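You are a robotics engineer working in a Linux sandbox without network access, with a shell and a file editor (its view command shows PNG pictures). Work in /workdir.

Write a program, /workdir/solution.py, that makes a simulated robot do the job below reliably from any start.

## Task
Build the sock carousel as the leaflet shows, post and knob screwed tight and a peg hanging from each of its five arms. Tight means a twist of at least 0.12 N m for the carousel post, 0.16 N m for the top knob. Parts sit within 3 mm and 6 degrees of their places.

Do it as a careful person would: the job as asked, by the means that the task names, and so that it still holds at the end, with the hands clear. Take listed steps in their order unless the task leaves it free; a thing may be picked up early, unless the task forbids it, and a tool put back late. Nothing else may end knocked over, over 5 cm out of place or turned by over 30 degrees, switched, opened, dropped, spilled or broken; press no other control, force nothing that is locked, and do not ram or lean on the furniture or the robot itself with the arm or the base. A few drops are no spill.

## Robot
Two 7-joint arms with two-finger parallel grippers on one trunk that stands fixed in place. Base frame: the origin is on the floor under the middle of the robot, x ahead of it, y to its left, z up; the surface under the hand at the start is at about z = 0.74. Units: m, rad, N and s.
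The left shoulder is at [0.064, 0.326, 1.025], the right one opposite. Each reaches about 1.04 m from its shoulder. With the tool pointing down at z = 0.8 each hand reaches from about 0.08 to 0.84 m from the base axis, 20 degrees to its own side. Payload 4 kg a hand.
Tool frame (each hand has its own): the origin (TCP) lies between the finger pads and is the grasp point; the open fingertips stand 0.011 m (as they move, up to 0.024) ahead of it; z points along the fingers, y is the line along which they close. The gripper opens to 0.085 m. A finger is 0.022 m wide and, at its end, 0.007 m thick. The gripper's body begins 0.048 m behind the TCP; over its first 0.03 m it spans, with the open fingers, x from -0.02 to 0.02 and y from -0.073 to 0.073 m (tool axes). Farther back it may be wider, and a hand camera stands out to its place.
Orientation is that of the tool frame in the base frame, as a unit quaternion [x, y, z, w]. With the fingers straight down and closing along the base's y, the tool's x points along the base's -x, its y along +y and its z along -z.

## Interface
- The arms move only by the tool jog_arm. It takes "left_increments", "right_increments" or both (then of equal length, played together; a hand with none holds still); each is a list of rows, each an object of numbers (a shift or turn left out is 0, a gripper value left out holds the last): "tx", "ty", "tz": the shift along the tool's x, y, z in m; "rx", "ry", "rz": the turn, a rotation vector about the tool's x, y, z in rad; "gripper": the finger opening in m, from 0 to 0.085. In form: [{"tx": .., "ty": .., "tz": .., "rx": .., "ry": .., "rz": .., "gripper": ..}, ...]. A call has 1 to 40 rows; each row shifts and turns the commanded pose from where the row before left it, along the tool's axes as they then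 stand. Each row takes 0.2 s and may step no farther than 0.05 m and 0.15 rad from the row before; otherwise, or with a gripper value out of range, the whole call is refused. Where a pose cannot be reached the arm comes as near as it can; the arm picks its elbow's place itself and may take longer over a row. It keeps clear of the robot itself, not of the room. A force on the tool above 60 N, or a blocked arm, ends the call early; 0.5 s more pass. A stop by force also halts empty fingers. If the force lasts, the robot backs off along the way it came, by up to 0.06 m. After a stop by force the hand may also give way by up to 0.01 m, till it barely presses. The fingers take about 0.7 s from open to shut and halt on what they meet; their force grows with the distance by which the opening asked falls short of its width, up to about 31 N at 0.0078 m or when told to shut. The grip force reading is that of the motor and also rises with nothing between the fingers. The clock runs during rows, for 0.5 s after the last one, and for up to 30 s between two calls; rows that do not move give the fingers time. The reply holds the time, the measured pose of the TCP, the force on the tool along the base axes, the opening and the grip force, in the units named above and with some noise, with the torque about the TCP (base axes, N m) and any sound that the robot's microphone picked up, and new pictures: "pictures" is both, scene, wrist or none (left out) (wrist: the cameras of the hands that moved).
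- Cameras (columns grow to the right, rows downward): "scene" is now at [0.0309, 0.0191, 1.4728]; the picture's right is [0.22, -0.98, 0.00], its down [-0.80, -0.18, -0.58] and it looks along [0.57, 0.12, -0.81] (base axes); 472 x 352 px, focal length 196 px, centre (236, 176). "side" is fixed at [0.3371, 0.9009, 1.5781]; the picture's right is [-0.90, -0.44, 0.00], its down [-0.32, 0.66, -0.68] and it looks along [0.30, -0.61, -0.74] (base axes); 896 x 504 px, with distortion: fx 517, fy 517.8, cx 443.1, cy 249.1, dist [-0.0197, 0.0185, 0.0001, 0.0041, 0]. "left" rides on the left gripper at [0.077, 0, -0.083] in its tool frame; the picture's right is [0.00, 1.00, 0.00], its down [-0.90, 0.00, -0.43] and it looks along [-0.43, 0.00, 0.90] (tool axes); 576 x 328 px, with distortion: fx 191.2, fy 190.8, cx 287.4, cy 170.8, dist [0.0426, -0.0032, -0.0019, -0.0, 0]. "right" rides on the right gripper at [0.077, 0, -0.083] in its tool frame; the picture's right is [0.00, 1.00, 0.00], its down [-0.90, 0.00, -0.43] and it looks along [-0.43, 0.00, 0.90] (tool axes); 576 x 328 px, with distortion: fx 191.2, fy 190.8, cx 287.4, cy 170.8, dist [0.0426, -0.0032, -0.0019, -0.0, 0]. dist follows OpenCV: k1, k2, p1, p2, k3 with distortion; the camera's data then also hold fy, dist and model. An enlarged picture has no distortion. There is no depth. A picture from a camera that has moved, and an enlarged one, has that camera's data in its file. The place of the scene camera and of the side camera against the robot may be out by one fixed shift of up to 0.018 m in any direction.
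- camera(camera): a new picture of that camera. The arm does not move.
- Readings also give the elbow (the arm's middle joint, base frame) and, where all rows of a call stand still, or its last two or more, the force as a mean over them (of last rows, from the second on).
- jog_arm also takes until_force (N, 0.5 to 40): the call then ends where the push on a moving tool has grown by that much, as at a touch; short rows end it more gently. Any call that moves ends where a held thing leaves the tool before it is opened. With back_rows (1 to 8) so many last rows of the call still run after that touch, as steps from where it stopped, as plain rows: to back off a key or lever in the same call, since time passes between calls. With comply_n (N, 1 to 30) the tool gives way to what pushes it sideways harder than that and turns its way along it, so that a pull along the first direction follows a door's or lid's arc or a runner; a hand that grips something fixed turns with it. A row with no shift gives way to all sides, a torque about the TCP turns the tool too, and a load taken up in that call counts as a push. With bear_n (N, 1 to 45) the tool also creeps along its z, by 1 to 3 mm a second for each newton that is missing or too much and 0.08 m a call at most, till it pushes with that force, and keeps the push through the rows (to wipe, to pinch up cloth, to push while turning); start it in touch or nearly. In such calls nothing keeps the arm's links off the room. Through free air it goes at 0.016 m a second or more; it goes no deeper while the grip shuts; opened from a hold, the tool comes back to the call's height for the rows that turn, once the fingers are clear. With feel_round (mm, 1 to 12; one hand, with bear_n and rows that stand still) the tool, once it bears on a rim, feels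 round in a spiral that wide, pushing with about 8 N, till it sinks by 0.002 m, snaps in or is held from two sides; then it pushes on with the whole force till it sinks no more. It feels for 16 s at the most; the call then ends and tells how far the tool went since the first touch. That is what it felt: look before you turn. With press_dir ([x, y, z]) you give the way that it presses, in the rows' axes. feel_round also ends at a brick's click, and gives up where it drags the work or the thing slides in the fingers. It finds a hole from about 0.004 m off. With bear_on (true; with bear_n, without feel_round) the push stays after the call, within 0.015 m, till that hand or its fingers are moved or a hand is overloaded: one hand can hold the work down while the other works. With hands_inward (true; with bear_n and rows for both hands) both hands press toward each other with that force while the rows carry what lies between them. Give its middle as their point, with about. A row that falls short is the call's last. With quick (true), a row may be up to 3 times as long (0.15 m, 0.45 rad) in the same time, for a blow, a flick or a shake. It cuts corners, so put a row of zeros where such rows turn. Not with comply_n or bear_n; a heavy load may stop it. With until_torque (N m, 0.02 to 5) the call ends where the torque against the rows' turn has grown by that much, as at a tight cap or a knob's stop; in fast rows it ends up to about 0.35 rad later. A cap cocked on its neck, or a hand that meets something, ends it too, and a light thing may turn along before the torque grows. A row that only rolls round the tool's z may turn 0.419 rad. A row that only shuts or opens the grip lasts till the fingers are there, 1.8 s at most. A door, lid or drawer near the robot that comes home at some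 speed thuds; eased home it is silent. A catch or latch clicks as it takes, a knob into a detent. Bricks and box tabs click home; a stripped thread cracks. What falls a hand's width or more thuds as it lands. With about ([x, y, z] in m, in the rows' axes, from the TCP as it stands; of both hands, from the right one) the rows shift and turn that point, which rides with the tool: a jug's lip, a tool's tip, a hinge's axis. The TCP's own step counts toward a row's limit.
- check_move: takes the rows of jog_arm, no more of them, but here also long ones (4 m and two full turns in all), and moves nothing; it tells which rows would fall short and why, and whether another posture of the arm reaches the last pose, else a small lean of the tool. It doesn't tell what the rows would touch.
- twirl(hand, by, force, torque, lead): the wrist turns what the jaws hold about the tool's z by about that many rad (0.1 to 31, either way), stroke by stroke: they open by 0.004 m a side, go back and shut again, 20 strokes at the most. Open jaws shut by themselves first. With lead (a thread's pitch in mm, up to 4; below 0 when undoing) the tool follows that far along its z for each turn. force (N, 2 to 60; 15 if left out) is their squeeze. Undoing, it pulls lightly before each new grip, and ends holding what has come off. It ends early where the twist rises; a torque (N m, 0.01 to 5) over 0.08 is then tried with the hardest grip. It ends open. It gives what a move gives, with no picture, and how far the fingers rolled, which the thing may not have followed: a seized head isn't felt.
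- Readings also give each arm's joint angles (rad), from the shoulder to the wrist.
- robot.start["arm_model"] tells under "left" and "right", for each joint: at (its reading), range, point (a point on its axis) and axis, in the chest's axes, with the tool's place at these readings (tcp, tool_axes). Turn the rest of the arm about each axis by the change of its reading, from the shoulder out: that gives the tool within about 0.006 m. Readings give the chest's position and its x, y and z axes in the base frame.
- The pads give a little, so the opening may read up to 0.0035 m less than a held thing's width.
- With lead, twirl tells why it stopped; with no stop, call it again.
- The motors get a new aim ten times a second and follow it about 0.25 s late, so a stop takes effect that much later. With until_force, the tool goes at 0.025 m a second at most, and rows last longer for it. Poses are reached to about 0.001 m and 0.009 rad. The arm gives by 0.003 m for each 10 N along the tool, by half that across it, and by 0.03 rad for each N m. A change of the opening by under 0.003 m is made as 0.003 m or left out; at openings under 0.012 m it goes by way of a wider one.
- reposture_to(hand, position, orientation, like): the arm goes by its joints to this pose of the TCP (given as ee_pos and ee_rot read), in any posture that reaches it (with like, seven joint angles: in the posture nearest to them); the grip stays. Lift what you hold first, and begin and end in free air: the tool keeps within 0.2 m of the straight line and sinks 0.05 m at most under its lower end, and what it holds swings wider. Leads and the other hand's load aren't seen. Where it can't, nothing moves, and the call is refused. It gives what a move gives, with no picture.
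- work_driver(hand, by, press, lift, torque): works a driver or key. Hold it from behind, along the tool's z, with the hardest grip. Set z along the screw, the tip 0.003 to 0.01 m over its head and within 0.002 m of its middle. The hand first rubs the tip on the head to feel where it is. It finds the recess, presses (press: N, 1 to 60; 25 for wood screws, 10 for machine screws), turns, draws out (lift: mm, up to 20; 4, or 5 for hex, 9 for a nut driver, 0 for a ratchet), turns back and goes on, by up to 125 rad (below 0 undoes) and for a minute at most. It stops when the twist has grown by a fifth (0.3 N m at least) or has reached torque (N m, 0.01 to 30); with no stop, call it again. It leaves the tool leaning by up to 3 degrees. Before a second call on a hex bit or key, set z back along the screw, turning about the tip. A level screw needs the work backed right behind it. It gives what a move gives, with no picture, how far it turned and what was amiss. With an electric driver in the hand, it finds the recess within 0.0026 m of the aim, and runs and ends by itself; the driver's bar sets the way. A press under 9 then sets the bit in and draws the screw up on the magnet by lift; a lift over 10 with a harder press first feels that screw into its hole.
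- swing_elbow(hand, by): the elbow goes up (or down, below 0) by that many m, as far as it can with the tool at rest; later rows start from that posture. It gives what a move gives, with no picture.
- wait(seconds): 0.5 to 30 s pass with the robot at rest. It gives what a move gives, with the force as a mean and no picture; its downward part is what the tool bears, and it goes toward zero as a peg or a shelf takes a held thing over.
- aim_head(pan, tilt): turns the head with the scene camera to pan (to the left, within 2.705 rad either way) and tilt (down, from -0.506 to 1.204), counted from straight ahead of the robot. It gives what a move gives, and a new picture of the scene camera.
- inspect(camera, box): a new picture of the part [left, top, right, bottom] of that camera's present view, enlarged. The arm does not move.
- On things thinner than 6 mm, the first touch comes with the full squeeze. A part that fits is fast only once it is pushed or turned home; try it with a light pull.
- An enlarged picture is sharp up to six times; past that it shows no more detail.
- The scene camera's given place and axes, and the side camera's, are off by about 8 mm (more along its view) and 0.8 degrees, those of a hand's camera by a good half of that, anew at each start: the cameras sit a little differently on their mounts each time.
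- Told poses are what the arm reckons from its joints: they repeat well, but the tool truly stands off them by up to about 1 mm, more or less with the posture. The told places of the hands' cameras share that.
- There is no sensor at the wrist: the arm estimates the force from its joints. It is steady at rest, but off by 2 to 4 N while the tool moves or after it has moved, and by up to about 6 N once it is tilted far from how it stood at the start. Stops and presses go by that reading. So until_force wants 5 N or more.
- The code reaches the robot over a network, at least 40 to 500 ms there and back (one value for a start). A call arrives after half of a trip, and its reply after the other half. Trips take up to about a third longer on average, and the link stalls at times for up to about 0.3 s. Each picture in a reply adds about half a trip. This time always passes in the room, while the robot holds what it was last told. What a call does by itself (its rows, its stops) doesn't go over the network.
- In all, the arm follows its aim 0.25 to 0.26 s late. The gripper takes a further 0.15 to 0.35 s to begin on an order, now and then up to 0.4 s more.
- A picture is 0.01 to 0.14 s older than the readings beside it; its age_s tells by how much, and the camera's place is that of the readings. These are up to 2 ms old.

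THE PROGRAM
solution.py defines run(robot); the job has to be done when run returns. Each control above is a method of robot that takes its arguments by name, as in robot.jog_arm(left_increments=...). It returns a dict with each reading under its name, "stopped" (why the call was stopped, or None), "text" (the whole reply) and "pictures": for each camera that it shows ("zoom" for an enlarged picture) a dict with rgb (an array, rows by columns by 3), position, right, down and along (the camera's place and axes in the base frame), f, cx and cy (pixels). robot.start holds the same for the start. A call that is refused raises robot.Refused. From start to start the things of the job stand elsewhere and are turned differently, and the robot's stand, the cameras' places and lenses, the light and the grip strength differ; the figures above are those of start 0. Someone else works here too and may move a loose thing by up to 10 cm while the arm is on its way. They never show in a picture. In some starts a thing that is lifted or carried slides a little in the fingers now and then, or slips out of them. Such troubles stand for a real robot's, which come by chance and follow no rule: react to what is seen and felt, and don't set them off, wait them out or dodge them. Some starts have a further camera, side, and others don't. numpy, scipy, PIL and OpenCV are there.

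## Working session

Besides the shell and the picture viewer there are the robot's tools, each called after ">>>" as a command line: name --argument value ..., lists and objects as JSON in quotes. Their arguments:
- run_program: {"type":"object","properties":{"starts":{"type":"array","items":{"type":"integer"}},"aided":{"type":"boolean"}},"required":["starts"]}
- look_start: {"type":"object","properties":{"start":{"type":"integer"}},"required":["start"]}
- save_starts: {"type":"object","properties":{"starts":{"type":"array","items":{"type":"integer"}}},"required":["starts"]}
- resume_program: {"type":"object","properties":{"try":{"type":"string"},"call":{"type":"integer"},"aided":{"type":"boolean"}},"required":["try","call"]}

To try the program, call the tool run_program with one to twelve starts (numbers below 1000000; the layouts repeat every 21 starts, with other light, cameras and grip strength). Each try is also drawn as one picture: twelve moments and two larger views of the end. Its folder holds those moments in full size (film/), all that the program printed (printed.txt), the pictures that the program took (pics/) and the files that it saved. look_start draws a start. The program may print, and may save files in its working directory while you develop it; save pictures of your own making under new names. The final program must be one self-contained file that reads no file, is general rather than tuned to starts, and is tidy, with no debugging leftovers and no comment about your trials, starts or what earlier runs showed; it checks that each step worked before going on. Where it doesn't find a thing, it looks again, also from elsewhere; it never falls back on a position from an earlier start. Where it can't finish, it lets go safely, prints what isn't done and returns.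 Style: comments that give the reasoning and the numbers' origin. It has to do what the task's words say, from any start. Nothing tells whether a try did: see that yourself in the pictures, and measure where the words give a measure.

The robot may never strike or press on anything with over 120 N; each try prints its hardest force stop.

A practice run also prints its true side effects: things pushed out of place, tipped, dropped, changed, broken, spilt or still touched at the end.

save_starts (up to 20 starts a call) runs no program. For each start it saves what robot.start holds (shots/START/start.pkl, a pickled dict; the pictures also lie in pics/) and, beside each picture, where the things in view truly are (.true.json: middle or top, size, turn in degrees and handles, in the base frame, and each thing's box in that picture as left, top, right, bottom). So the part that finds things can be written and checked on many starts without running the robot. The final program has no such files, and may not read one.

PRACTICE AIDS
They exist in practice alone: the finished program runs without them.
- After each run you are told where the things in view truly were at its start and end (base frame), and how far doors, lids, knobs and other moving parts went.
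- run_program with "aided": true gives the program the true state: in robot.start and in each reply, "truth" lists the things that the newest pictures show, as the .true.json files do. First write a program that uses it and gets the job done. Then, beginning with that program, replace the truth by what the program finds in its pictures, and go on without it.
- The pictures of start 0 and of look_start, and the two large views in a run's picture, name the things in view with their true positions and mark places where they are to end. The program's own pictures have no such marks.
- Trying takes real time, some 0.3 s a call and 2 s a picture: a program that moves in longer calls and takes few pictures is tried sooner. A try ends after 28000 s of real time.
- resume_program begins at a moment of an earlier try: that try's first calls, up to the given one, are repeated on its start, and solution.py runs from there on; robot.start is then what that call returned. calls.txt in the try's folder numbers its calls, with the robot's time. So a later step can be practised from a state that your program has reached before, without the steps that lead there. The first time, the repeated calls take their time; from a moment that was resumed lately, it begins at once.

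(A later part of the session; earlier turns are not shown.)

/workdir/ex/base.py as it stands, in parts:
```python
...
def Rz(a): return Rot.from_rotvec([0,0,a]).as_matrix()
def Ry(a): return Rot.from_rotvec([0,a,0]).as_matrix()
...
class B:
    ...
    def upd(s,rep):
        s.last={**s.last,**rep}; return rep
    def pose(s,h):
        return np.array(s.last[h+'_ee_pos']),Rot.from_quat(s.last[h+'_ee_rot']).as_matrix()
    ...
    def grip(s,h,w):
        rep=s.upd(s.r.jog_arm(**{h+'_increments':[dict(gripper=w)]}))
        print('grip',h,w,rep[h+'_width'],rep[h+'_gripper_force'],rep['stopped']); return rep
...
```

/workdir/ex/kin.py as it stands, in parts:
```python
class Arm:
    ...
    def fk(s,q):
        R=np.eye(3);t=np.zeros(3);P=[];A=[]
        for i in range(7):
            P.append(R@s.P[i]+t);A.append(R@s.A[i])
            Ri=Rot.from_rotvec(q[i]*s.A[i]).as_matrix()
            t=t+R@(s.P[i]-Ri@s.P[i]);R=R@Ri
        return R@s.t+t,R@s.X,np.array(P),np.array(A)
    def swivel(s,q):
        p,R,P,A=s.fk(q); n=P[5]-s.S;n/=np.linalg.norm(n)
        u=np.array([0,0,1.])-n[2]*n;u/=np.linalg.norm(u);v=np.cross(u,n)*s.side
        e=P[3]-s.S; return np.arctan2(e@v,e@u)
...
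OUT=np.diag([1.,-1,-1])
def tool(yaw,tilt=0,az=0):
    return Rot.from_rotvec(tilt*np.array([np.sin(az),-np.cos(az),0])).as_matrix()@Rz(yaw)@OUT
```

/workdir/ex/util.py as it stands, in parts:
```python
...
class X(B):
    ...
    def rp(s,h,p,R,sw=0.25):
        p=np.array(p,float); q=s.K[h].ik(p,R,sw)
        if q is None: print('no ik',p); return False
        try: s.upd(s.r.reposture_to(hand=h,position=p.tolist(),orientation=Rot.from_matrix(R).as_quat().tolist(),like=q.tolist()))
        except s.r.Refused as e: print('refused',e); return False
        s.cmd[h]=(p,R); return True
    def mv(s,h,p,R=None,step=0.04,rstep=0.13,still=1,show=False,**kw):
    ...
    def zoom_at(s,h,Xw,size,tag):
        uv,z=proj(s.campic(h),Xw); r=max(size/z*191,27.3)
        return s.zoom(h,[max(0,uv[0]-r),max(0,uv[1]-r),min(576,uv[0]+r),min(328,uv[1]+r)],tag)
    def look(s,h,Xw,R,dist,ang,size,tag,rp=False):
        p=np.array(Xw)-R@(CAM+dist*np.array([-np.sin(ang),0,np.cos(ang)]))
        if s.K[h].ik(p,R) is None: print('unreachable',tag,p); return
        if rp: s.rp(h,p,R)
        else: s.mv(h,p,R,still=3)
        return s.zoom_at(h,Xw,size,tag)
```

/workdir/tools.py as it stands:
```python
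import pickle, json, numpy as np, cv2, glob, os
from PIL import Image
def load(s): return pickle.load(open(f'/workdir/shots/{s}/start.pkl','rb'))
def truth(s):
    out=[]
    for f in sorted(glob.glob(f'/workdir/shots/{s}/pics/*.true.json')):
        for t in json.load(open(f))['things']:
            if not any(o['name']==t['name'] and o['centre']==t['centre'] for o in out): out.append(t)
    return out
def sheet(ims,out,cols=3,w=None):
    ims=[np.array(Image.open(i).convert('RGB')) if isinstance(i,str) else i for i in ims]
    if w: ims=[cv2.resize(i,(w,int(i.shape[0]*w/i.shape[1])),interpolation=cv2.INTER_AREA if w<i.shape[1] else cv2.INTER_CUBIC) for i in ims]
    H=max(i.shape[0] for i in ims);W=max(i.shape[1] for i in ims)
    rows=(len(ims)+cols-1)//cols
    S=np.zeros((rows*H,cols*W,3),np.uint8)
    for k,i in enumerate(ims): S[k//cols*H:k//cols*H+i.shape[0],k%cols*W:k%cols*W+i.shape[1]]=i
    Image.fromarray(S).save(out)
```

View /workdir/v/a.png

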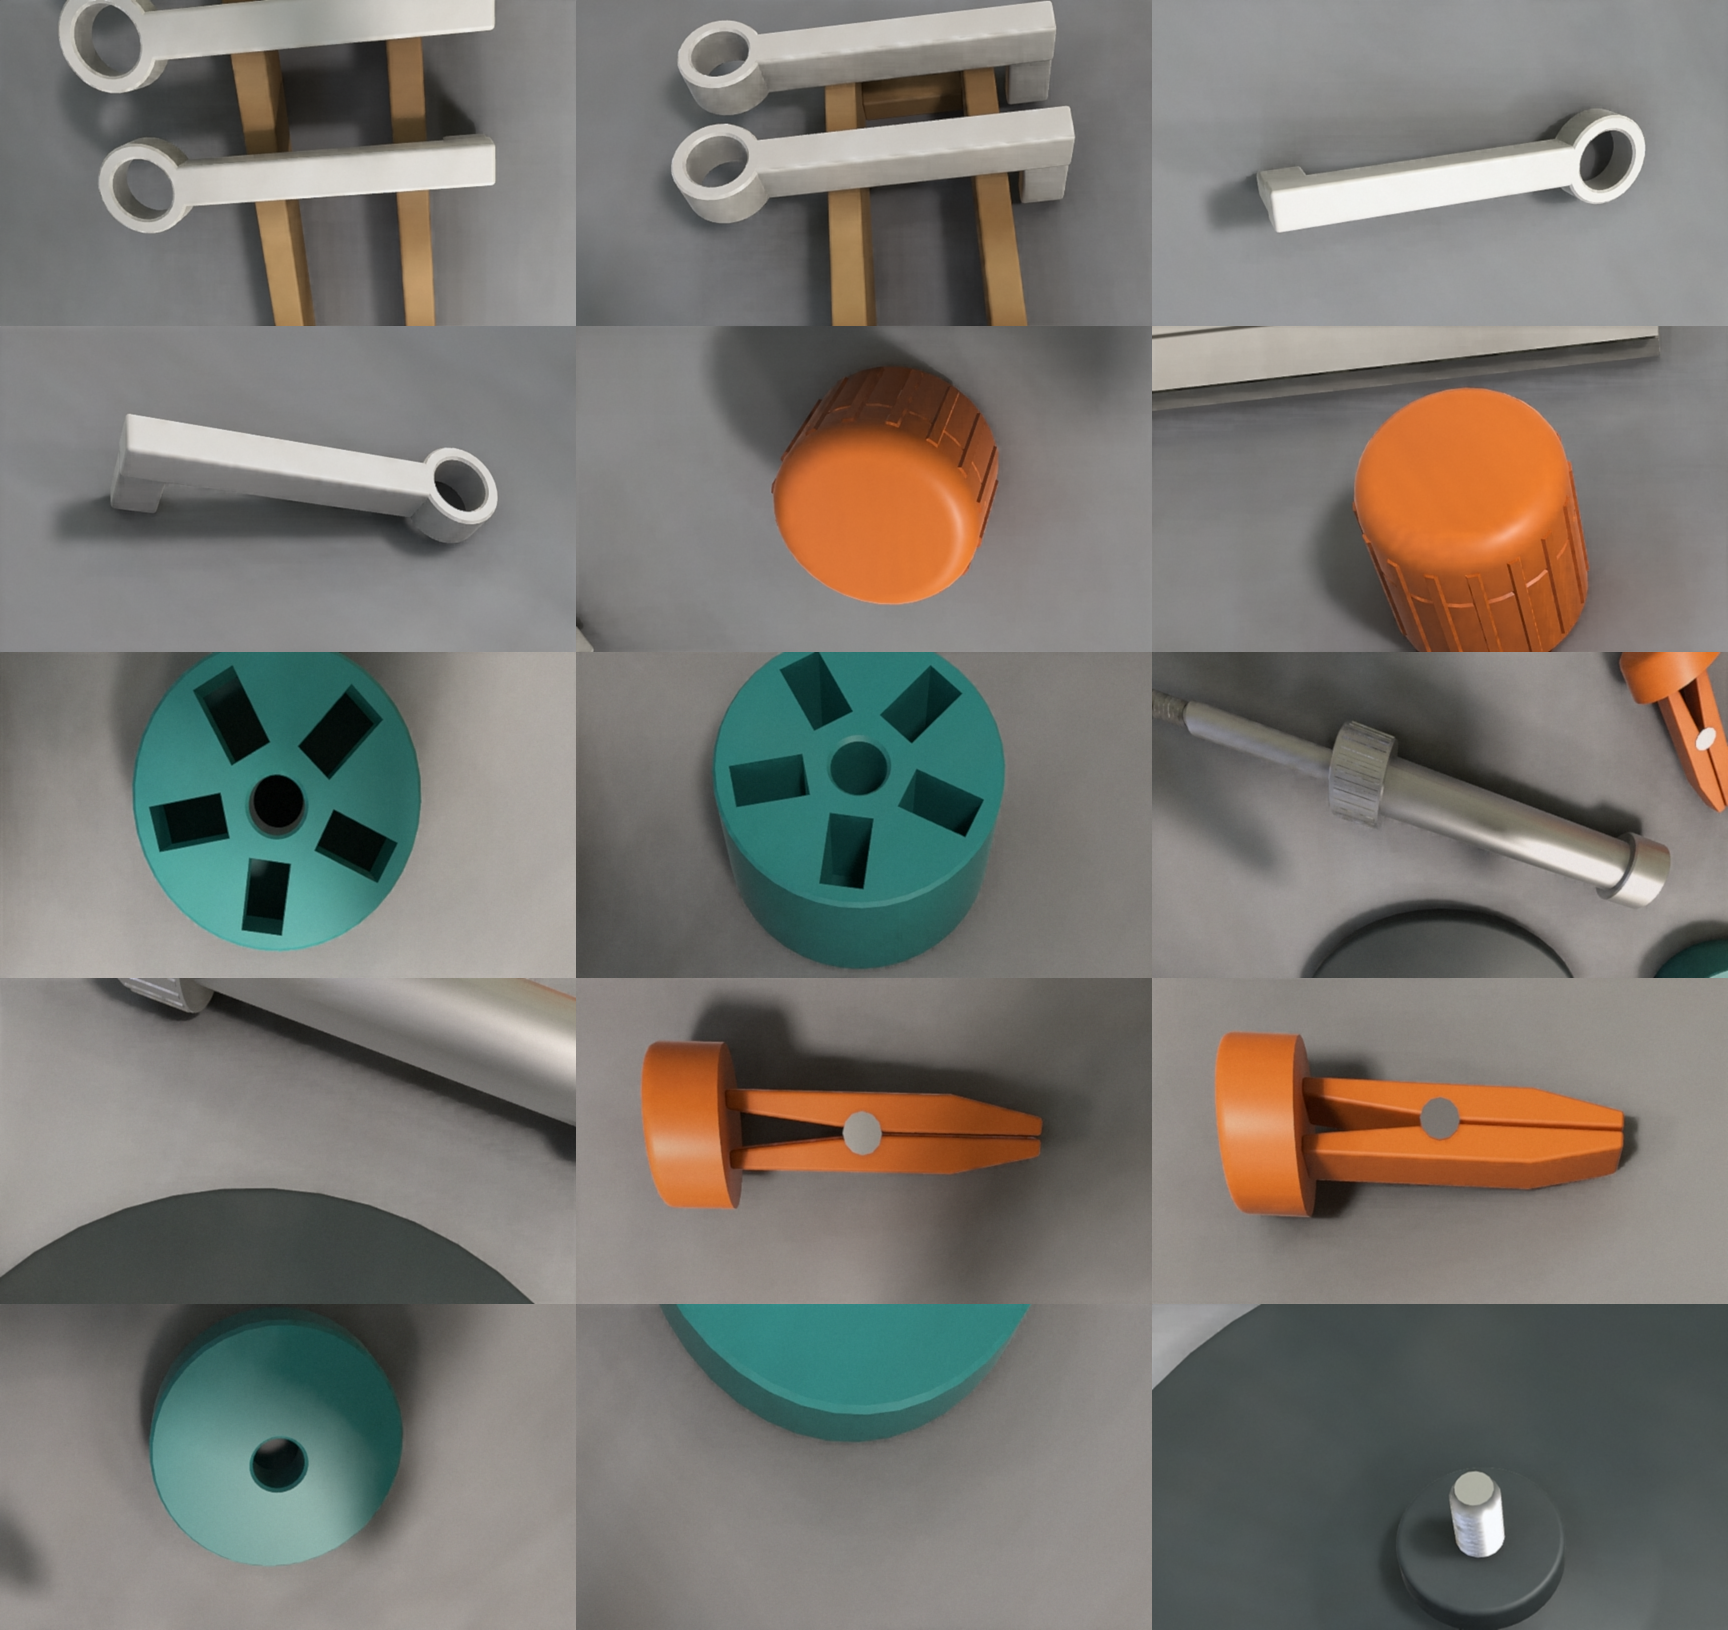

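```bash
cd /workdir; python3 -c "
from tools import *
fs=sorted(glob.glob('runs/005_start2/*stud*.pkl'))
P=[pickle.load(open(f,'rb')) for f in fs]
sheet([p['pic']['rgb'][:,125:451] for p in P],'v/a.png',cols=8,w=220)
sheet(['runs/005_start2/film/'+f for f in sorted(os.listdir('runs/005_start2/film'))[4:8]],'v/b.png',cols=2,w=700)
"; grep -n "mv left\|unreach" runs/005_start2/printed.txt | head; ls runs/005_start2/film
```

```text
1:mv left [0.4202 0.0811 0.8066] err mm [ 5.6 -9.3  7.5] deg 5.69 None F [0.0, -0.5, -0.4] T [-0.07, 0.08, 0.17] w 0.0852 t 68.0
2:mv left [0.528 0.353 0.95 ] err mm [ 28.5 -26.   19.2] deg 5.62 None F [0.0, 0.2, 0.0] T [-0.08, 0.01, -0.02] w 0.0852 t 72.0
3:mv left [0.5701 0.3413 0.8551] err mm [ 25.9 -24.8  17.9] deg 5.62 None F [-1.1, -0.6, 1.3] T [0.11, -0.2, 0.16] w 0.0852 t 74.1
4:mv left [0.4469 0.3163 0.7768] err mm [44.4 -8.7 32.3] deg 10.70 None F [-1.7, -0.2, 0.6] T [-0.18, -0.23, 0.14] w 0.0852 t 77.4
5:mv left [0.4469 0.3163 0.8268] err mm [ 53.9 -10.2  32.2] deg 11.10 None F [0.5, -0.2, -1.3] T [0.07, 0.1, 0.12] w 0.0852 t 80.9
6:mv left [0.311 0.161 0.95 ] err mm [64.7 -5.1 50.2] deg 10.81 None F [-0.5, -2.1, 1.5] T [0.3, -0.11, 0.0] w 0.0852 t 83.8
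7:mv left [0.3762 0.2087 0.8431] err mm [49.3 -5.7 41.6] deg 10.95 None F [-0.6, 0.8, 0.4] T [-0.18, -0.15, 0.11] w 0.0852 t 86.1
8:mv left [0.302  0.3102 0.7648] err mm [52.2 -7.1 63.2] deg 14.51 None F [0.3, -2.5, 0.6] T [0.23, 0.02, 0.23] w 0.0852 t 89.7
9:mv left [0.302  0.3102 0.8148] err mm [ 63.  -12.4  62. ] deg 14.35 None F [-2.4, -1.1, -0.1] T [0.16, -0.37, -0.14] w 0.0852 t 92.8
10:mv left [0.612 0.233 0.95 ] err mm [ 63.  -42.3 -20.1] deg 15.42 None F [-2.1, -0.8, -1.0] T [0.0, -0.15, 0.14] w 0.0852 t 96.3
00_0s.png
01_15s.png
02_40s.png
03_56s.png
04_77s.png
05_90s.png
06_111s.png
07_126s.png
08_150s.png
09_172s.png
10_205s.png
11_217s.png
```

View /workdir/v/a.png

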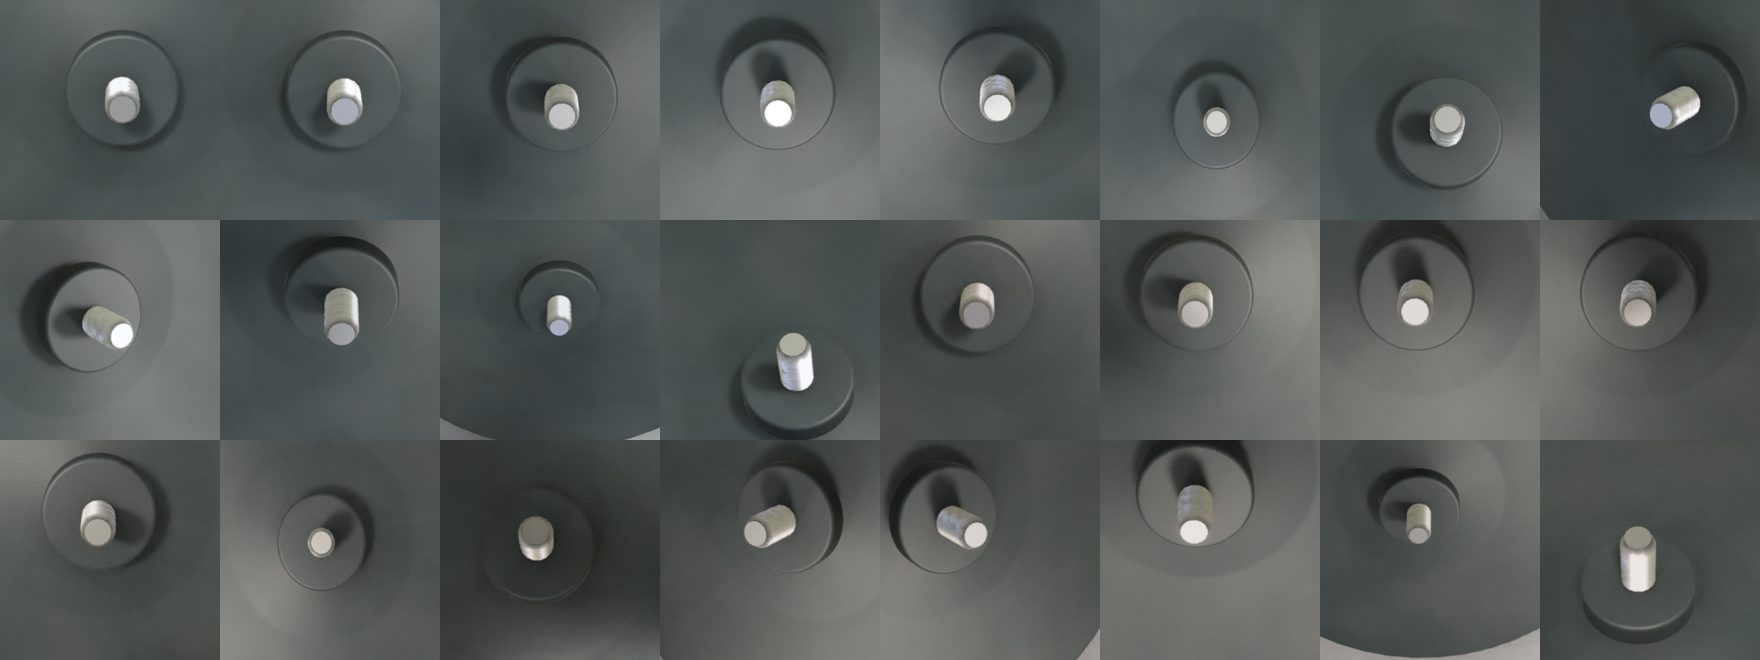

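```bash
cd /workdir; mkdir -p src; cat > src/10_geometry.py <<'E'
# ---------------------------------------------------------------- frames and solids

MM = 0.001
UP = np.array([0.0, 0.0, 1.0])


def turn(rotvec):
    return Rotation.from_rotvec(rotvec).as_matrix()


def about_x(angle):
    return turn([angle, 0, 0])


def about_y(angle):
    return turn([0, angle, 0])


def about_z(angle):
    return turn([0, 0, angle])


def unit(v):
    v = np.asarray(v, float)
    return v / np.maximum(np.linalg.norm(v, axis=-1, keepdims=True), 1e-12)


def wrap(angle, period=2 * np.pi):
    return (angle + period / 2) % period - period / 2


def heading(v):
    return np.arctan2(v[1], v[0])


def angle_between(a, b):
    return np.arccos(np.clip(unit(a) @ unit(b), -1, 1))


def least_turn(a, b):
    """The smallest rotation that takes direction a to direction b."""
    return turn(unit(np.cross(a, b)) * angle_between(a, b))


class Pose:
    """A rigid frame. a @ b chains two frames; a(points) maps points out of frame a."""

    def __init__(self, p=(0, 0, 0), R=np.eye(3)):
        self.p, self.R = np.array(p, float), np.array(R, float)

    def __matmul__(self, other):
        return Pose(self(other.p), self.R @ other.R)

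    def __call__(self, points):
        return np.asarray(points) @ self.R.T + self.p

    def inv(self):
        return Pose(-self.R.T @ self.p, self.R.T)

    def shifted(self, by):
        return Pose(self.p + by, self.R)

    def turned(self, R, pivot):
        return Pose(R @ (self.p - pivot) + pivot, R @ self.R)

    def gap(self, other):
        """Distance and angle to another frame."""
        return np.linalg.norm(self.p - other.p), Rotation.from_matrix(self.R.T @ other.R).magnitude()

    def toward(self, other, share):
        rotvec = Rotation.from_matrix(self.R.T @ other.R).as_rotvec()
        return Pose(self.p + share * (other.p - self.p), self.R @ turn(share * rotvec))


def line_marks(a, b, spacing=2 * MM):
    """Points along a straight edge, each with the edge's direction."""
    a, b = np.asarray(a, float), np.asarray(b, float)
    n = max(2, int(np.linalg.norm(b - a) / spacing))
    return a + np.outer((np.arange(n) + 0.5) / n, b - a), np.tile(unit(b - a), (n, 1))


def circle_marks(centre, radius):
    n = int(np.clip(2 * np.pi * radius / (2 * MM), 24, 90))
    a = np.arange(n) * 2 * np.pi / n
    out = np.column_stack([np.cos(a), np.sin(a), 0 * a])
    return centre + radius * out, np.cross(UP, out)


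class Round:
    """A cylinder or cone about an upright axis through (x, 0), bored or not. Sizes in mm."""

    def __init__(self, z0, z1, r0, r1=None, x=0.0, bore=0.0):
        self.z0, self.z1, self.r0, self.bore = z0 * MM, z1 * MM, r0 * MM, bore * MM
        self.r1 = self.r0 if r1 is None else r1 * MM
        self.foot = np.array([x * MM, 0, 0])
        self.rims = [(self.foot + self.z0 * UP, self.r0), (self.foot + self.z1 * UP, self.r1)]
        self.hull = np.vstack([circle_marks(*rim)[0] for rim in self.rims])

    def distance(self, P):
        r, z = np.hypot(P[..., 0] - self.foot[0], P[..., 1]), P[..., 2]
        radial = np.maximum(r - np.interp(z, [self.z0, self.z1], [self.r0, self.r1]),
                            self.bore - r if self.bore else -1.0)
        axial = np.maximum(self.z0 - z, z - self.z1)
        return np.hypot(np.maximum(radial, 0), np.maximum(axial, 0)) + np.minimum(np.maximum(radial, axial), 0)

    def edges(self):
        """Points, directions and two ways out of the solid, for each fixed edge."""
        for centre, radius in self.rims:
            P, T = circle_marks(centre, radius)
            yield P, T, np.cross(T, UP), np.cross(T, UP)
            if self.bore:
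                P, T = circle_marks(centre, self.bore)
                yield P, T, np.cross(UP, T), np.cross(UP, T)

    def outline(self, eye):
        """The two lines along which the mantle turns away from the eye."""
        v = eye - self.foot
        radius = self.r0 + (self.r1 - self.r0) * (v[2] - self.z0) / (self.z1 - self.z0)
        half = np.arccos(np.clip(radius / max(np.hypot(v[0], v[1]), 1e-9), -1, 1))
        for a in (heading(v) - half, heading(v) + half):
            out = np.array([np.cos(a), np.sin(a), 0])
            yield line_marks(*[centre + r * out for centre, r in self.rims])

    def skin(self, spacing):
        zs = np.linspace(0, 1, max(2, int((self.z1 - self.z0) / spacing) + 1))
        a = np.linspace(0, 2 * np.pi, max(6, int(2 * np.pi * self.r0 / spacing)), endpoint=False)
        out = np.column_stack([np.cos(a), np.sin(a), 0 * a])
        return np.vstack([self.foot + (self.z0 + s * (self.z1 - self.z0)) * UP
                          + (self.r0 + s * (self.r1 - self.r0)) * out for s in zs])


class Block:
    """A box between two corners, in mm."""

    def __init__(self, x, y, z):
        self.lo, self.hi = np.sort(np.array([x, y, z], float) * MM, axis=1).T
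        self.hull = np.array(list(itertools.product(*zip(self.lo, self.hi))))

    def distance(self, P):
        d = np.maximum(self.lo - P, P - self.hi)
        return np.linalg.norm(np.maximum(d, 0), axis=-1) + np.minimum(d.max(axis=-1), 0)

    def edges(self):
        for a, b in itertools.combinations(self.hull, 2):
            if np.count_nonzero(a != b) == 1:
                P, T = line_marks(a, b)
                ways = np.diag(np.sign(a - (self.lo + self.hi) / 2))[a == b]
                yield P, T, np.tile(ways[0], (len(P), 1)), np.tile(ways[1], (len(P), 1))

    def outline(self, eye):
        return ()

    def skin(self, spacing):
        axes = [np.linspace(a, b, max(2, int(np.ceil((b - a) / spacing)) + 1)) for a, b in zip(self.lo, self.hi)]
        P = np.array(list(itertools.product(*axes)))
        return P[self.distance(P) > -1e-6]


class Shape:
    """A union of solids, with further edges (marks) that lie in its surface."""

    def __init__(self, solids, marks=()):
        self.solids = solids
        P, T, one, other = map(np.vstack, zip(*[e for s in solids for e in s.edges()]))
        # An edge that is buried in another solid, or flush with it, does not show.
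        shows = np.minimum(self.distance(P + 0.3 * MM * one), self.distance(P + 0.3 * MM * other)) > 0.1 * MM
        self.marks = [(P[shows], T[shows])] + list(marks)
        self.hull = np.vstack([s.hull for s in solids])
        self.middle = (self.hull.min(axis=0) + self.hull.max(axis=0)) / 2
        self.radius = np.linalg.norm(self.hull - self.middle, axis=1).max()
        self.skin = np.vstack([s.skin(6 * MM) for s in solids])

    def distance(self, P):
        return np.min([s.distance(P) for s in self.solids], axis=0)

    def hides(self, P, eye, margin, reach=0.2):
        """Which points have the shape between themselves and the eye (traced in growing steps)."""
        steps = np.geomspace(0.7 * MM, reach, 36)
        return self.distance(P[:, None] + steps[:, None] * unit(eye - P)[:, None]).min(axis=1) < margin

    def contours(self, eye):
        """Edge points and directions that an eye in the shape's frame can see."""
        P, T = map(np.vstack, zip(*self.marks, *[line for s in self.solids for line in s.outline(eye)]))
        seen = ~self.hides(P, eye, -0.12 * MM, 2 * self.radius)
        return P[seen], T[seen]
E
cat > src/00_head.py <<'E'
"""Builds the sock carousel."""

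import itertools

import cv2
import numpy as np
from scipy import ndimage
from scipy.spatial import cKDTree
from scipy.spatial.transform import Rotation


E
cat > ex/fit0.py <<'E'
from tools import *
exec(open('src/00_head.py').read()+open('src/10_geometry.py').read())
np.set_printoptions(precision=2,suppress=True,linewidth=200)
class V:
    def __init__(s,d,use_ee=False):
        p=d['pic'];s.rgb=p['rgb'];s.f=p['f'];s.c=np.array([p['cx'],p['cy']]);s.hand=d['cam'];s.tag=d['tag'];s.state=d['state']
        s.told=Pose(p['position'],Rotation.from_matrix(np.column_stack([p['right'],p['down'],p['along']])).as_matrix())
        s.ee=Pose(d['state'][s.hand+'_ee_pos'],Rotation.from_quat(d['state'][s.hand+'_ee_rot']).as_matrix())
        if use_ee: s.told=s.ee@Pose([.077,0,-.083],Rotation.from_matrix(np.column_stack([[0,1,0],[-.9026,0,-.4305],[-.4305,0,.9026]])).as_matrix())
        s.cam=s.told
        s.log=cv2.GaussianBlur(np.log(s.rgb.astype(np.float32)+25),(0,0),0.7)
    def px(s,X,cam=None):
        Y=(cam or s.cam).inv()(X);return s.f*Y[...,:2]/Y[...,2:]+s.c
    def search(s,uv,n,rng):
        t=np.arange(-rng-1,rng+1.01,0.5);tan=n[:,::-1]*[1,-1];prof=0
        for k in(-1.5,0,1.5):
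            G=(uv[:,None]+k*tan[:,None]+t[None,:,None]*n[:,None]).astype(np.float32)
            prof=prof+cv2.remap(s.log,G,None,cv2.INTER_LINEAR,borderMode=cv2.BORDER_REPLICATE)/3
        g=np.linalg.norm(prof[:,2:]-prof[:,:-2],axis=2);t=t[1:-1]
        peak=(g[:,1:-1]>=g[:,2:])&(g[:,1:-1]>=g[:,:-2])
        k=np.argmax(peak*np.sqrt(g[:,1:-1])*np.exp(-0.5*(t[1:-1]/(0.6*rng))**2),axis=1)+1;i=np.arange(len(k))
        a,b,c=g[i,k-1],g[i,k],g[i,k+1]
        return t[k]+0.5*np.clip(0.5*(a-c)/np.minimum(a-2*b+c,-1e-9),-.5,.5),b
def P6(x): return Pose(x[:3]*1e-3,turn(x[3:]*1e-3))
def bundle(views,gen,x,prior,ranges,show=None):
    """gen(x,view,idx)->(cam pose, list of world points, tangents); fixed counts"""
    x0=x.copy()
    for rng in ranges:
        obs=[]
        for v in views:
            cam,P,T,vis=gen(x,v,True)
            uv=v.px(P,cam);t=unit(v.px(P+1e-4*T,cam)-uv);n=t[:,::-1]*[1,-1]
            ok=vis&(uv[:,0]>3)&(uv[:,1]>3)&(uv[:,0]<v.rgb.shape[1]-3)&(uv[:,1]<v.rgb.shape[0]-3)
            d,g=v.search(uv[ok],n[ok],rng);obs.append((ok,uv[ok]+d[:,None]*n[ok],n[ok],np.clip((g-0.015)/0.05,0,1)))
        def res(x):
            out=[]
            for v,(ok,tg,n,w) in zip(views,obs):
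                cam,P,T,_=gen(x,v,False);out.append(((v.px(P[ok],cam)-tg)*n).sum(1))
            return np.concatenate(out)
        w0=np.concatenate([o[3] for o in obs]);r=res(x)
        J=np.column_stack([(res(x+1e-3*e)-r)/1e-3 for e in np.eye(len(x))]);dx=0*x
        for it in range(8):
            w=w0/(1+((r+J@dx)/max(0.5,rng/4))**2)**2
            H=J.T@(J*w[:,None])+np.diag(1/prior**2);dx=-np.linalg.solve(H,J.T@(w*r)+(x-x0)/prior**2)
        x=x+dx
    r=r+J@dx
    return x,np.sqrt(np.diag(np.linalg.inv(H))),np.sqrt((w*r*r).sum()/w.sum()),w.sum()/len(w)
def draw(v,gen,x,s=1.5):
    cam,P,T,vis=gen(x,v,True);im=cv2.resize(v.rgb,None,fx=s,fy=s,interpolation=cv2.INTER_CUBIC)
    for u in (v.px(P[vis],cam)+0.5)*s-0.5: cv2.circle(im,tuple(np.round(u*8).astype(int).tolist()),8,(255,0,255),-1,cv2.LINE_AA,3)
    return im
def loadv(pat,**k): return [V(pickle.load(open(f,'rb')),**k) for f in sorted(glob.glob(pat))]
E
cat > ex/cal0.py <<'E'
exec(open('ex/fit0.py').read())
from scipy.optimize import least_squares
def studtop(v,guess):
    # brute force: circle of 3 mm at the stud top
    P,T=circle_marks(np.array(guess),3*MM);uv=v.px(P);t=unit(v.px(P+1e-4*T)-uv);n=t[:,::-1]*[1,-1]
    L=v.log.mean(2);gx=cv2.Sobel(L,cv2.CV_32F,1,0);gy=cv2.Sobel(L,cv2.CV_32F,0,1)
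    R=90;o=np.stack(np.meshgrid(np.arange(-R,R+1),np.arange(-R,R+1)),-1).astype(np.float32);S=0
    for u,m in zip(uv,n):
        G=(o+u).astype(np.float32);g=cv2.remap(gx,G,None,1)*m[0]+cv2.remap(gy,G,None,1)*m[1];S=S+np.minimum(np.abs(g),0.25)
    j,i=np.unravel_index(S.argmax(),S.shape);off=o[j,i].astype(float);sc=1;c=v.px(np.array(guess))
    for rng in(3,2,2):
        q=c+off+(uv-c)*sc;d,g=v.search(q,n,rng);A=np.column_stack([n,((uv-c)*n).sum(1)]);w=np.ones(len(d))
        for it in range(5): z=np.linalg.lstsq(A*w[:,None],d*w,rcond=None)[0];w=1/(1+((d-A@z)/0.5)**2)
        off+=z[:2];sc+=z[2]
    return c+off,sc
if __name__=='__main__':
  for ee in (False,True):
    for h in('left','right'):
        vs=loadv(f'runs/005_start2/*stud_{h}.pkl',use_ee=ee);g=np.array([0.511,0.019,0.782])
        m=[studtop(v,g) for v in vs]
        def res(x): return np.concatenate([(v.px(g+x[6:9]*1e-3,v.told@P6(x[:6]))-u)*(v.told.inv()(g)[2]/v.f*1e3) for v,(u,sc) in zip(vs,m)])
        r=least_squares(res,np.zeros(9));print(h,ee,r.x,'rms mm',np.sqrt((r.fun**2).mean()),'\n',r.fun,'\n',np.sqrt(np.diag(np.linalg.inv(r.jac.T@r.jac)))*0.2,np.array([s for u,s in m])*3)
E
python3 ex/cal0.py
```

```text
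left False [-3.66  0.49 -4.85  3.03  6.13 -8.05 -0.9   0.15 -2.39] rms mm 0.48017434608027826 
 [ 0.6  -0.18  0.22  0.18  0.16 -0.08  0.36  0.12 -0.18  0.27  0.12  0.32 -1.02  0.03  0.95  0.3  -0.41 -0.04  0.5   0.21 -0.14 -0.33 -1.17 -0.81] 
 [0.44 0.34 0.57 1.7  2.25 2.09 0.08 0.08 0.19] [2.87 2.88 2.88 2.9  2.89 2.88 3.14 2.93 2.91 2.9  2.96 2.88]
right False [ 3.1   4.94 -4.6   4.38  1.38 -6.63  0.71  0.63 -0.21] rms mm 0.0727567469420627 
 [-0.02  0.07 -0.07 -0.1  -0.03  0.02 -0.14 -0.06  0.05  0.02 -0.03 -0.04  0.06 -0.09 -0.02  0.04  0.12  0.12 -0.03 -0.1   0.01  0.02  0.1   0.1 ] 
 [0.43 0.34 0.57 1.66 2.22 2.04 0.08 0.08 0.19] [2.91 2.93 2.96 2.93 2.92 2.93 3.09 2.93 2.99 3.   2.98 2.89]
left True [-3.46  1.58 -6.09  6.66  5.54 -8.65 -1.05  0.43 -0.8 ] rms mm 0.4407367463864851 
 [ 0.53 -0.36  0.38  0.3   0.19 -0.08  0.23  0.3  -0.07  0.34  0.16  0.24 -0.94 -0.23  0.75  0.2  -0.32 -0.22  0.45  0.18 -0.16 -0.23 -1.2  -0.43] 
 [0.44 0.34 0.57 1.69 2.25 2.08 0.08 0.08 0.19] [3.06 2.9  2.89 2.91 2.91 2.89 2.88 2.93 2.93 2.9  2.97 2.9 ]
right True [ 3.29  5.29 -5.26  4.47  1.03 -9.06  0.01  0.3   0.17] rms mm 0.10280322874827356 
 [-0.07  0.    0.01  0.02 -0.12 -0.01 -0.07 -0.16  0.02  0.01  0.02  0.04  0.34  0.16  0.07 -0.06  0.02 -0.03 -0.09  0.15 -0.03 -0.02 -0.11 -0.08] 
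 [0.43 0.34 0.57 1.66 2.22 2.04 0.08 0.08 0.19] [2.92 2.93 2.96 2.94 2.93 2.93 3.15 2.93 2.99 2.99 2.98 2.9 ]
```

```bash
cd /workdir; cat > ex/cal1.py <<'E'
exec(open('ex/cal0.py').read().split("if __name__")[0])
for h in('left','right'):
    vs=loadv(f'runs/005_start2/*stud_{h}.pkl');g=np.array([0.511,0.019,0.782])
    m=[studtop(v,g) for v in vs]
    def res(x): return np.concatenate([(v.px(g+x[6:9]*1e-3,v.told@P6(x[:6]))-u)*(v.told.inv()(g)[2]/v.f*1e3) for v,(u,sc) in zip(vs,m)])
    r=least_squares(res,np.zeros(9),loss='cauchy',f_scale=0.1);print(h,r.x)
    for v,e in zip(vs,r.fun.reshape(-1,2)):
        c=v.ee.inv()@v.told
        print(e,np.array(v.state[h+'_joint angles']),v.ee.p*1e3,c.p*1e3,c.R[:,2]*1e3,v.state[h+'_wrist_force'])
E
python3 ex/cal1.py
```

```text
left [-2.93  1.05 -5.77  3.09  2.62 -7.33 -0.8   0.39 -0.95]
[ 0.66 -0.02] [-2.38 -0.81 -2.69  1.31 -0.36  1.11  2.53] [536.3  28.  862.2] [ 76.66  -0.18 -82.  ] [-429.19    0.55  903.21] [-0.9, 0.7, 2.4]
[0.03 0.41] [-2.23 -0.81 -2.41  1.43 -0.57  1.12  1.61] [514.6  45.3 861.5] [ 76.84  -0.1  -81.81] [-429.75    1.28  902.95] [-0.2, -1.5, 1.9]
[-0.2  -0.03] [-2.06 -0.87 -2.17  1.49 -0.75  1.19  0.61] [488.9  34.7 861.9] [ 77.02   0.11 -82.15] [-429.42    0.92  903.1 ] [0.6, 0.5, -0.6]
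[ 0.09 -0.07] [-1.96 -0.99 -1.96  1.42 -0.92  1.33 -0.45] [487.6   6.1 861.7] [ 76.74   0.29 -82.1 ] [-430.52   -0.11  902.58] [-3.5, 0.2, -0.7]
[-0.2   0.06] [-1.98 -1.11 -1.81  1.3  -1.06  1.48 -1.54] [511.9  -7.5 861.7] [ 76.53   0.3  -81.9 ] [-430.48    0.16  902.6 ] [-0.7, -1.3, 0.9]
[0. 0.] [-1.84 -0.86 -1.87  1.34 -0.81  1.51 -0.59] [443.2 -18.2 958.8] [ 77.2    0.25 -81.83] [-429.18    0.95  903.22] [-0.6, -1.3, -0.4]
[-1.37 -0.6 ] [-2.11 -0.58 -2.46  2.18 -1.68  0.4   1.66] [460.1  54.  839.5] [ 76.42   0.16 -81.93] [-430.35   -0.52  902.66] [1.1, -2.2, 1.4]
[-0.01  0.26] [-1.67 -1.13 -1.89  1.37 -0.57  1.22  0.24] [467.5  -2.3 860.5] [ 76.95   0.53 -82.05] [-428.98    1.45  903.31] [-1.3, 0.0, -1.7]
[-0.06  0.01] [-2.51 -0.93 -2.33  1.38 -1.    1.52  0.95] [515.   67.4 860.8] [ 77.07  -0.39 -81.74] [-429.35   -0.28  903.14] [-0.5, -1.4, 1.2]
[0.13 0.63] [-2.23 -1.09 -2.18  0.95 -0.7   1.69  0.43] [509.1  20.2 865.9] [ 77.65   0.04 -82.17] [-430.25    0.92  902.71] [0.0, -0.2, -1.0]
[ 0. -0.] [-2.11 -0.84 -2.37  1.21 -0.57  1.3   1.51] [496.1 -43.9 905.8] [ 77.05  -0.45 -81.81] [-430.7     0.9   902.49] [1.3, 0.0, 0.7]
[-1.62 -1.8 ] [-1.92 -0.95 -2.08  2.53 -2.38  1.14  2.32] [425.8  71.8 814.1] [ 75.75  -0.12 -81.91] [-430.52    1.78  902.58] [0.0, -0.5, -0.4]
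right [ 3.11  4.97 -4.62  4.44  1.41 -7.11  0.7   0.6  -0.19]
[-0.02  0.03] [-2.01 -1.07 -1.98  1.2  -0.95  1.43 -1.69] [511.8  45.8 861.2] [ 76.36  -0.52 -82.82] [-429.51   -0.85  903.06] [1.4, 0.8, 0.7]
[-0.05 -0.12] [-2.   -0.95 -2.14  1.32 -0.8   1.28 -0.62] [487.9  31.7 861.3] [ 77.06  -0.63 -82.65] [-430.27    0.74  902.7 ] [0.9, 0.2, 0.9]
[-0.02  0.03] [-2.11 -0.84 -2.37  1.4  -0.61  1.15  0.42] [488.9   3.7 861.5] [ 77.61   0.02 -82.7 ] [-430.58    0.41  902.55] [2.0, 0.7, 1.3]
[-0.16 -0.05] [-2.3  -0.8  -2.64  1.35 -0.39  1.1   1.4 ] [514.7  -8.  861.6] [ 77.26   0.95 -82.43] [-431.49   -0.39  902.12] [1.9, -0.1, 1.0]
[0.02 0.  ] [-2.31 -0.85 -2.64  1.22 -0.41  1.16  2.49] [536.3   9.7 861.6] [ 76.16   0.55 -82.8 ] [-429.89    0.18  902.88] [-0.4, 0.5, 0.9]
[-0.01 -0.02] [-2.22 -0.71 -2.31  1.29 -0.52  1.35  1.59] [520.6 -57.6 958.7] [ 77.09   0.86 -82.71] [-430.29   -0.39  902.69] [3.7, 1.0, -0.4]
[ 0.07 -0.08] [-2.04 -0.61 -2.49  2.11 -1.6   0.34  1.47] [460.6 -16.1 838.5] [ 77.75   0.01 -82.06] [-432.36    0.97  901.7 ] [0.5, 1.0, 1.1]
[-0.02  0.05] [-2.53 -0.91 -2.48  1.34 -0.95  1.44  0.83] [515.  -30.1 859.7] [ 77.7    0.15 -82.77] [-430.7     1.56  902.49] [0.3, 1.9, 3.7]
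[0.14 0.13] [-1.72 -1.11 -2.04  1.22 -0.45  1.27  0.08] [467.4  40.3 859.7] [ 77.85  -0.14 -82.59] [-431.31    0.06  902.2 ] [2.4, 1.5, 0.5]
[-0.02 -0.08] [-2.26 -1.11 -2.29  0.82 -0.66  1.73  0.31] [509.4  17.5 865.8] [ 77.59   0.06 -83.24] [-431.19    0.22  902.26] [0.9, -0.4, 0.0]
[0.01 0.01] [-2.18 -0.99 -2.04  1.11 -0.85  1.47 -0.62] [564.4 -17.5 904.8] [ 77.14  -0.83 -82.59] [-431.14    1.17  902.28] [1.6, 1.4, 0.9]
[0.13 0.09] [-1.75 -1.06 -2.05  2.52 -2.53  1.14  2.12] [420.1 -43.5 806.2] [ 77.44  -0.13 -82.16] [-430.95    0.08  902.37] [2.5, 0.4, 5.0]
```

```bash
cd /workdir; cat > ex/dls.py <<'E'
from tools import *
exec(open('ex/base.py').read()+open('ex/kin.py').read())
import re
np.set_printoptions(precision=2,suppress=True,linewidth=200)
K=Arm(load(0),'left')
L=[np.array([float(x) for x in re.search(r'\[(.*?)\]',l).group(1).split()]) for l in open('runs/004_start0/printed.txt') if l.startswith('    go left') or l.startswith('    rp left')][:15]
for a,b in zip(L[:-1],L[1:]):
    q=a.copy();p0,R0=K.fk(a)[:2];p1,R1=K.fk(b)[:2];rv=Rot.from_matrix(R0.T@R1).as_rotvec()
    for s in np.linspace(0,1,60)[1:]:
        pt=p0+s*(p1-p0);Rt=R0@Rot.from_rotvec(s*rv).as_matrix()
        for it in range(2):
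            p,R,P,A=K.fk(q);J=np.vstack([np.cross(A,p-P).T,A.T]);e=np.r_[pt-p,Rot.from_matrix(Rt@R.T).as_rotvec()]
            q=q+J.T@np.linalg.solve(J@J.T+1e-5*np.eye(6),e)
    print('sw0 %.2f sim %.2f mine %.2f'%(K.swivel(a),K.swivel(b),K.swivel(q)),b,q)
import collections
print(collections.Counter((s%21,tuple(t['centre'][:2])) for s in range(40) for t in truth(s) if t['name']=='peg rack').keys())
E
python3 ex/dls.py
```

```text
sw0 0.31 sim 0.60 mine 0.62 [ 0.21  1.12 -0.6   0.55  0.53  1.55 -0.51] [ 0.2   1.12 -0.62  0.55  0.54  1.56 -0.52]
sw0 0.60 sim 1.05 mine 1.05 [ 0.36  1.31 -0.55  0.04  0.54  1.79 -0.38] [ 0.36  1.31 -0.56  0.04  0.55  1.79 -0.38]
sw0 1.05 sim -0.32 mine 0.00 [ 1.15  0.7   0.53  1.81  1.09  0.25 -1.83] [ 0.82  0.66  0.03  1.79  1.45  0.53 -2.06]
sw0 -0.32 sim 0.98 mine 1.05 [-0.32  1.13 -1.12  1.41  0.29  0.72 -0.45] [-0.33  1.16 -1.19  1.4   0.39  0.74 -0.52]
sw0 0.98 sim 0.38 mine 0.40 [ 0.58  1.16 -0.35  0.63  0.82  1.88 -0.76] [ 0.57  1.17 -0.38  0.63  0.84  1.89 -0.77]
sw0 0.38 sim 0.60 mine 0.59 [-0.09  0.96 -0.7   1.13  0.33  1.68 -0.54] [-0.08  0.96 -0.69  1.13  0.32  1.67 -0.53]
sw0 0.60 sim 0.19 mine 0.19 [ 0.07  0.53 -0.31  1.68  0.19  0.96 -1.96] [ 0.07  0.53 -0.31  1.68  0.19  0.96 -1.96]
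sw0 0.19 sim -0.04 mine 0.01 [ 0.36  0.5   0.11  1.7  -0.06  0.94 -3.03] [ 0.31  0.5   0.03  1.7  -0.01  0.94 -3.08]
sw0 -0.04 sim 0.09 mine 0.14 [ 0.19  0.51 -0.13  1.69  0.08  0.95 -1.85] [ 0.13  0.52 -0.23  1.69  0.14  0.95 -1.9 ]
sw0 0.09 sim 0.33 mine 0.31 [-0.07  0.58 -0.54  1.67  0.34  1.   -0.59] [-0.06  0.57 -0.52  1.67  0.32  0.99 -0.58]
sw0 0.33 sim 0.81 mine 0.83 [-0.37  0.82 -1.16  1.67  0.8   1.21  1.51] [-0.38  0.83 -1.18  1.67  0.81  1.22  1.51]
sw0 0.81 sim 0.45 mine 0.44 [ 0.35  0.59 -0.76  1.73  0.48  1.01 -0.29] [ 0.35  0.59 -0.75  1.73  0.47  1.01 -0.29]
sw0 0.45 sim 0.15 mine 0.16 [-0.67  0.24 -0.5   2.17  0.16  0.77  0.07] [-0.68  0.24 -0.52  2.17  0.17  0.77  0.06]
sw0 0.15 sim 0.20 mine 0.20 [-0.47  0.26 -0.59  1.6   0.15  1.33 -0.15] [-0.45  0.25 -0.58  1.6   0.14  1.33 -0.14]
dict_keys([(0, (0.6, -0.155)), (1, (0.65, -0.205)), (2, (0.6, -0.255)), (3, (0.6, -0.205)), (5, (0.65, -0.255)), (6, (0.6, -0.105)), (7, (0.7, -0.305)), (8, (0.7, -0.155)), (11, (0.6, -0.105)), (12, (0.6, -0.205)), (13, (0.6, -0.255)), (14, (0.6, -0.305)), (16, (0.65, -0.205)), (17, (0.65, -0.255)), (18, (0.6, -0.355)), (19, (0.65, -0.155)), (4, (0.7, -0.155)), (9, (0.65, -0.205)), (10, (0.7, -0.255))])
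```

```bash
cd /workdir; cat > ex/e4.py <<'E'
def tip(w):
    s=0.6575-(0.085-w)/2/0.05715; return 0.011+0.93*0.05715*(np.sqrt(1-s*s)-0.7534)
def run(robot):
    b=X(robot)
    b.rp('left',[0.45,0.35,1.08],tool(0),0.4); b.rp('right',[0.45,-0.35,1.08],tool(0),0.4)
    h='left'
    b.rp(h,[0.5,0.1,0.95],tool(-0.5))
    p0=b.pose(h)[0]
    for ax in 'xyz':
        out=[]
        for d in [0.0004]*6+[-0.0004]*8:
            b.upd(robot.jog_arm(left_increments=[{'t'+ax:d}])); out.append(tool(-0.5).T@(b.pose(h)[0]-p0)*1e3)
        b.upd(robot.jog_arm(left_increments=[{'t'+ax:0.0008}]))
        print(ax,np.round(np.array(out).T,1))
    for d in ([0,0,0],[.0005,0,0],[.0005,.0005,0],[0,-.0005,0],[0,0,-0.01]):
        t=b.last['time_s']; b.rp(h,np.array([0.5,0.1,0.95])+d,tool(-0.5)); print('rp',d,(b.pose(h)[0]-[0.5,0.1,0.95]-d)*1e3,b.last['time_s']-t,b.last['left_ee_rot'])
    for i in range(3):
        b.mv(h,[0.5,0.1,0.97],show=True); b.mv(h,[0.5,0.1,0.93],step=0.01,show=True)
    # gripper from the side
    show=np.array([0.5,0.08,1.08]); Rr=Rz(1.57)@Ry(-1.57)@OUT
    def view(P,size,tag,dist=0.2,ang=0.1,R=Rr): b.look('right',P,R,dist,ang,size,tag,rp=True)
    b.rp(h,show,tool(0))
    view(show+[0,0,0.07],0.12,'grip0',0.27)
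    for w in (0.085,0.03,0.012):
        b.grip(h,w); b.cam(h,'own%d'%(w*1e3))
    b.rp(h,show,tool(1.57)); 
    for w in (0.085,0.03,0.012):
        b.grip(h,w); b.zoom_at('right',show+[0,0,0.03],0.07,'grip%d'%(w*1e3))
    view(show,0.02,'x',0.3)
    def pick(P,yaw,w,ztip,opening,tilt=0,az=0):
        R=tool(yaw,tilt,az); P=np.array([P[0],P[1],ztip])-R[:,2]*tip(w)
        b.grip(h,opening); b.rp(h,P+[0,0,0.15],R); b.rp(h,P+[0,0,0.04],R); b.mv(h,P,step=0.02,show=True); b.grip(h,0); b.mv(h,P+[0,0,0.15],show=True); b.cam(h,'held')
        return P,R
    def back(P,R,opening):
        b.rp(h,P+[0,0,0.15],R); b.mv(h,P+[0,0,0.001],step=0.02,show=True); b.grip(h,opening); b.mv(h,P+[0,0,0.15])
    for nm,P,yaw,w,zt,op,size in [('arm',[0.411,0.161],np.radians(36),0.012,0.746,0.035,0.042),('knob',[0.712,0.233],0,0.032,0.750,0.055,0.02),('hub',[0.546,-0.124],-0.9,0.058,0.748,0.08,0.035),('post',[0.64,0.022],np.radians(-17),0.02,0.745,0.045,0.06)]:
        b.rp('right',[0.45,-0.4,1.12],tool(0),0.4)
        P,R=pick(P,yaw,w,zt,op)
        b.rp(h,show,tool(0)); C=show-[0,0,0.02]
        view(C,size,nm+'_side',0.2)
        if nm in('arm','post'):
            b.rp(h,show,tool(1.57)); b.zoom_at('right',C+[0,-0.03,0],0.03,nm+'_end1')
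            b.rp(h,show,tool(-1.57)); b.zoom_at('right',C+[0,-0.03,0],0.03,nm+'_end2')
        b.rp(h,show,tool(0,1.3,-1.57)); b.zoom_at('right',show+[0,-0.02,0],size,nm+'_under')
        b.rp(h,show,tool(0)); b.rp('right',[0.45,-0.4,1.12],tool(0),0.4)
        back(P,R,op)
E
cat ex/base.py ex/kin.py ex/util.py ex/e4.py > solution.py
```

```text
(no output)
```

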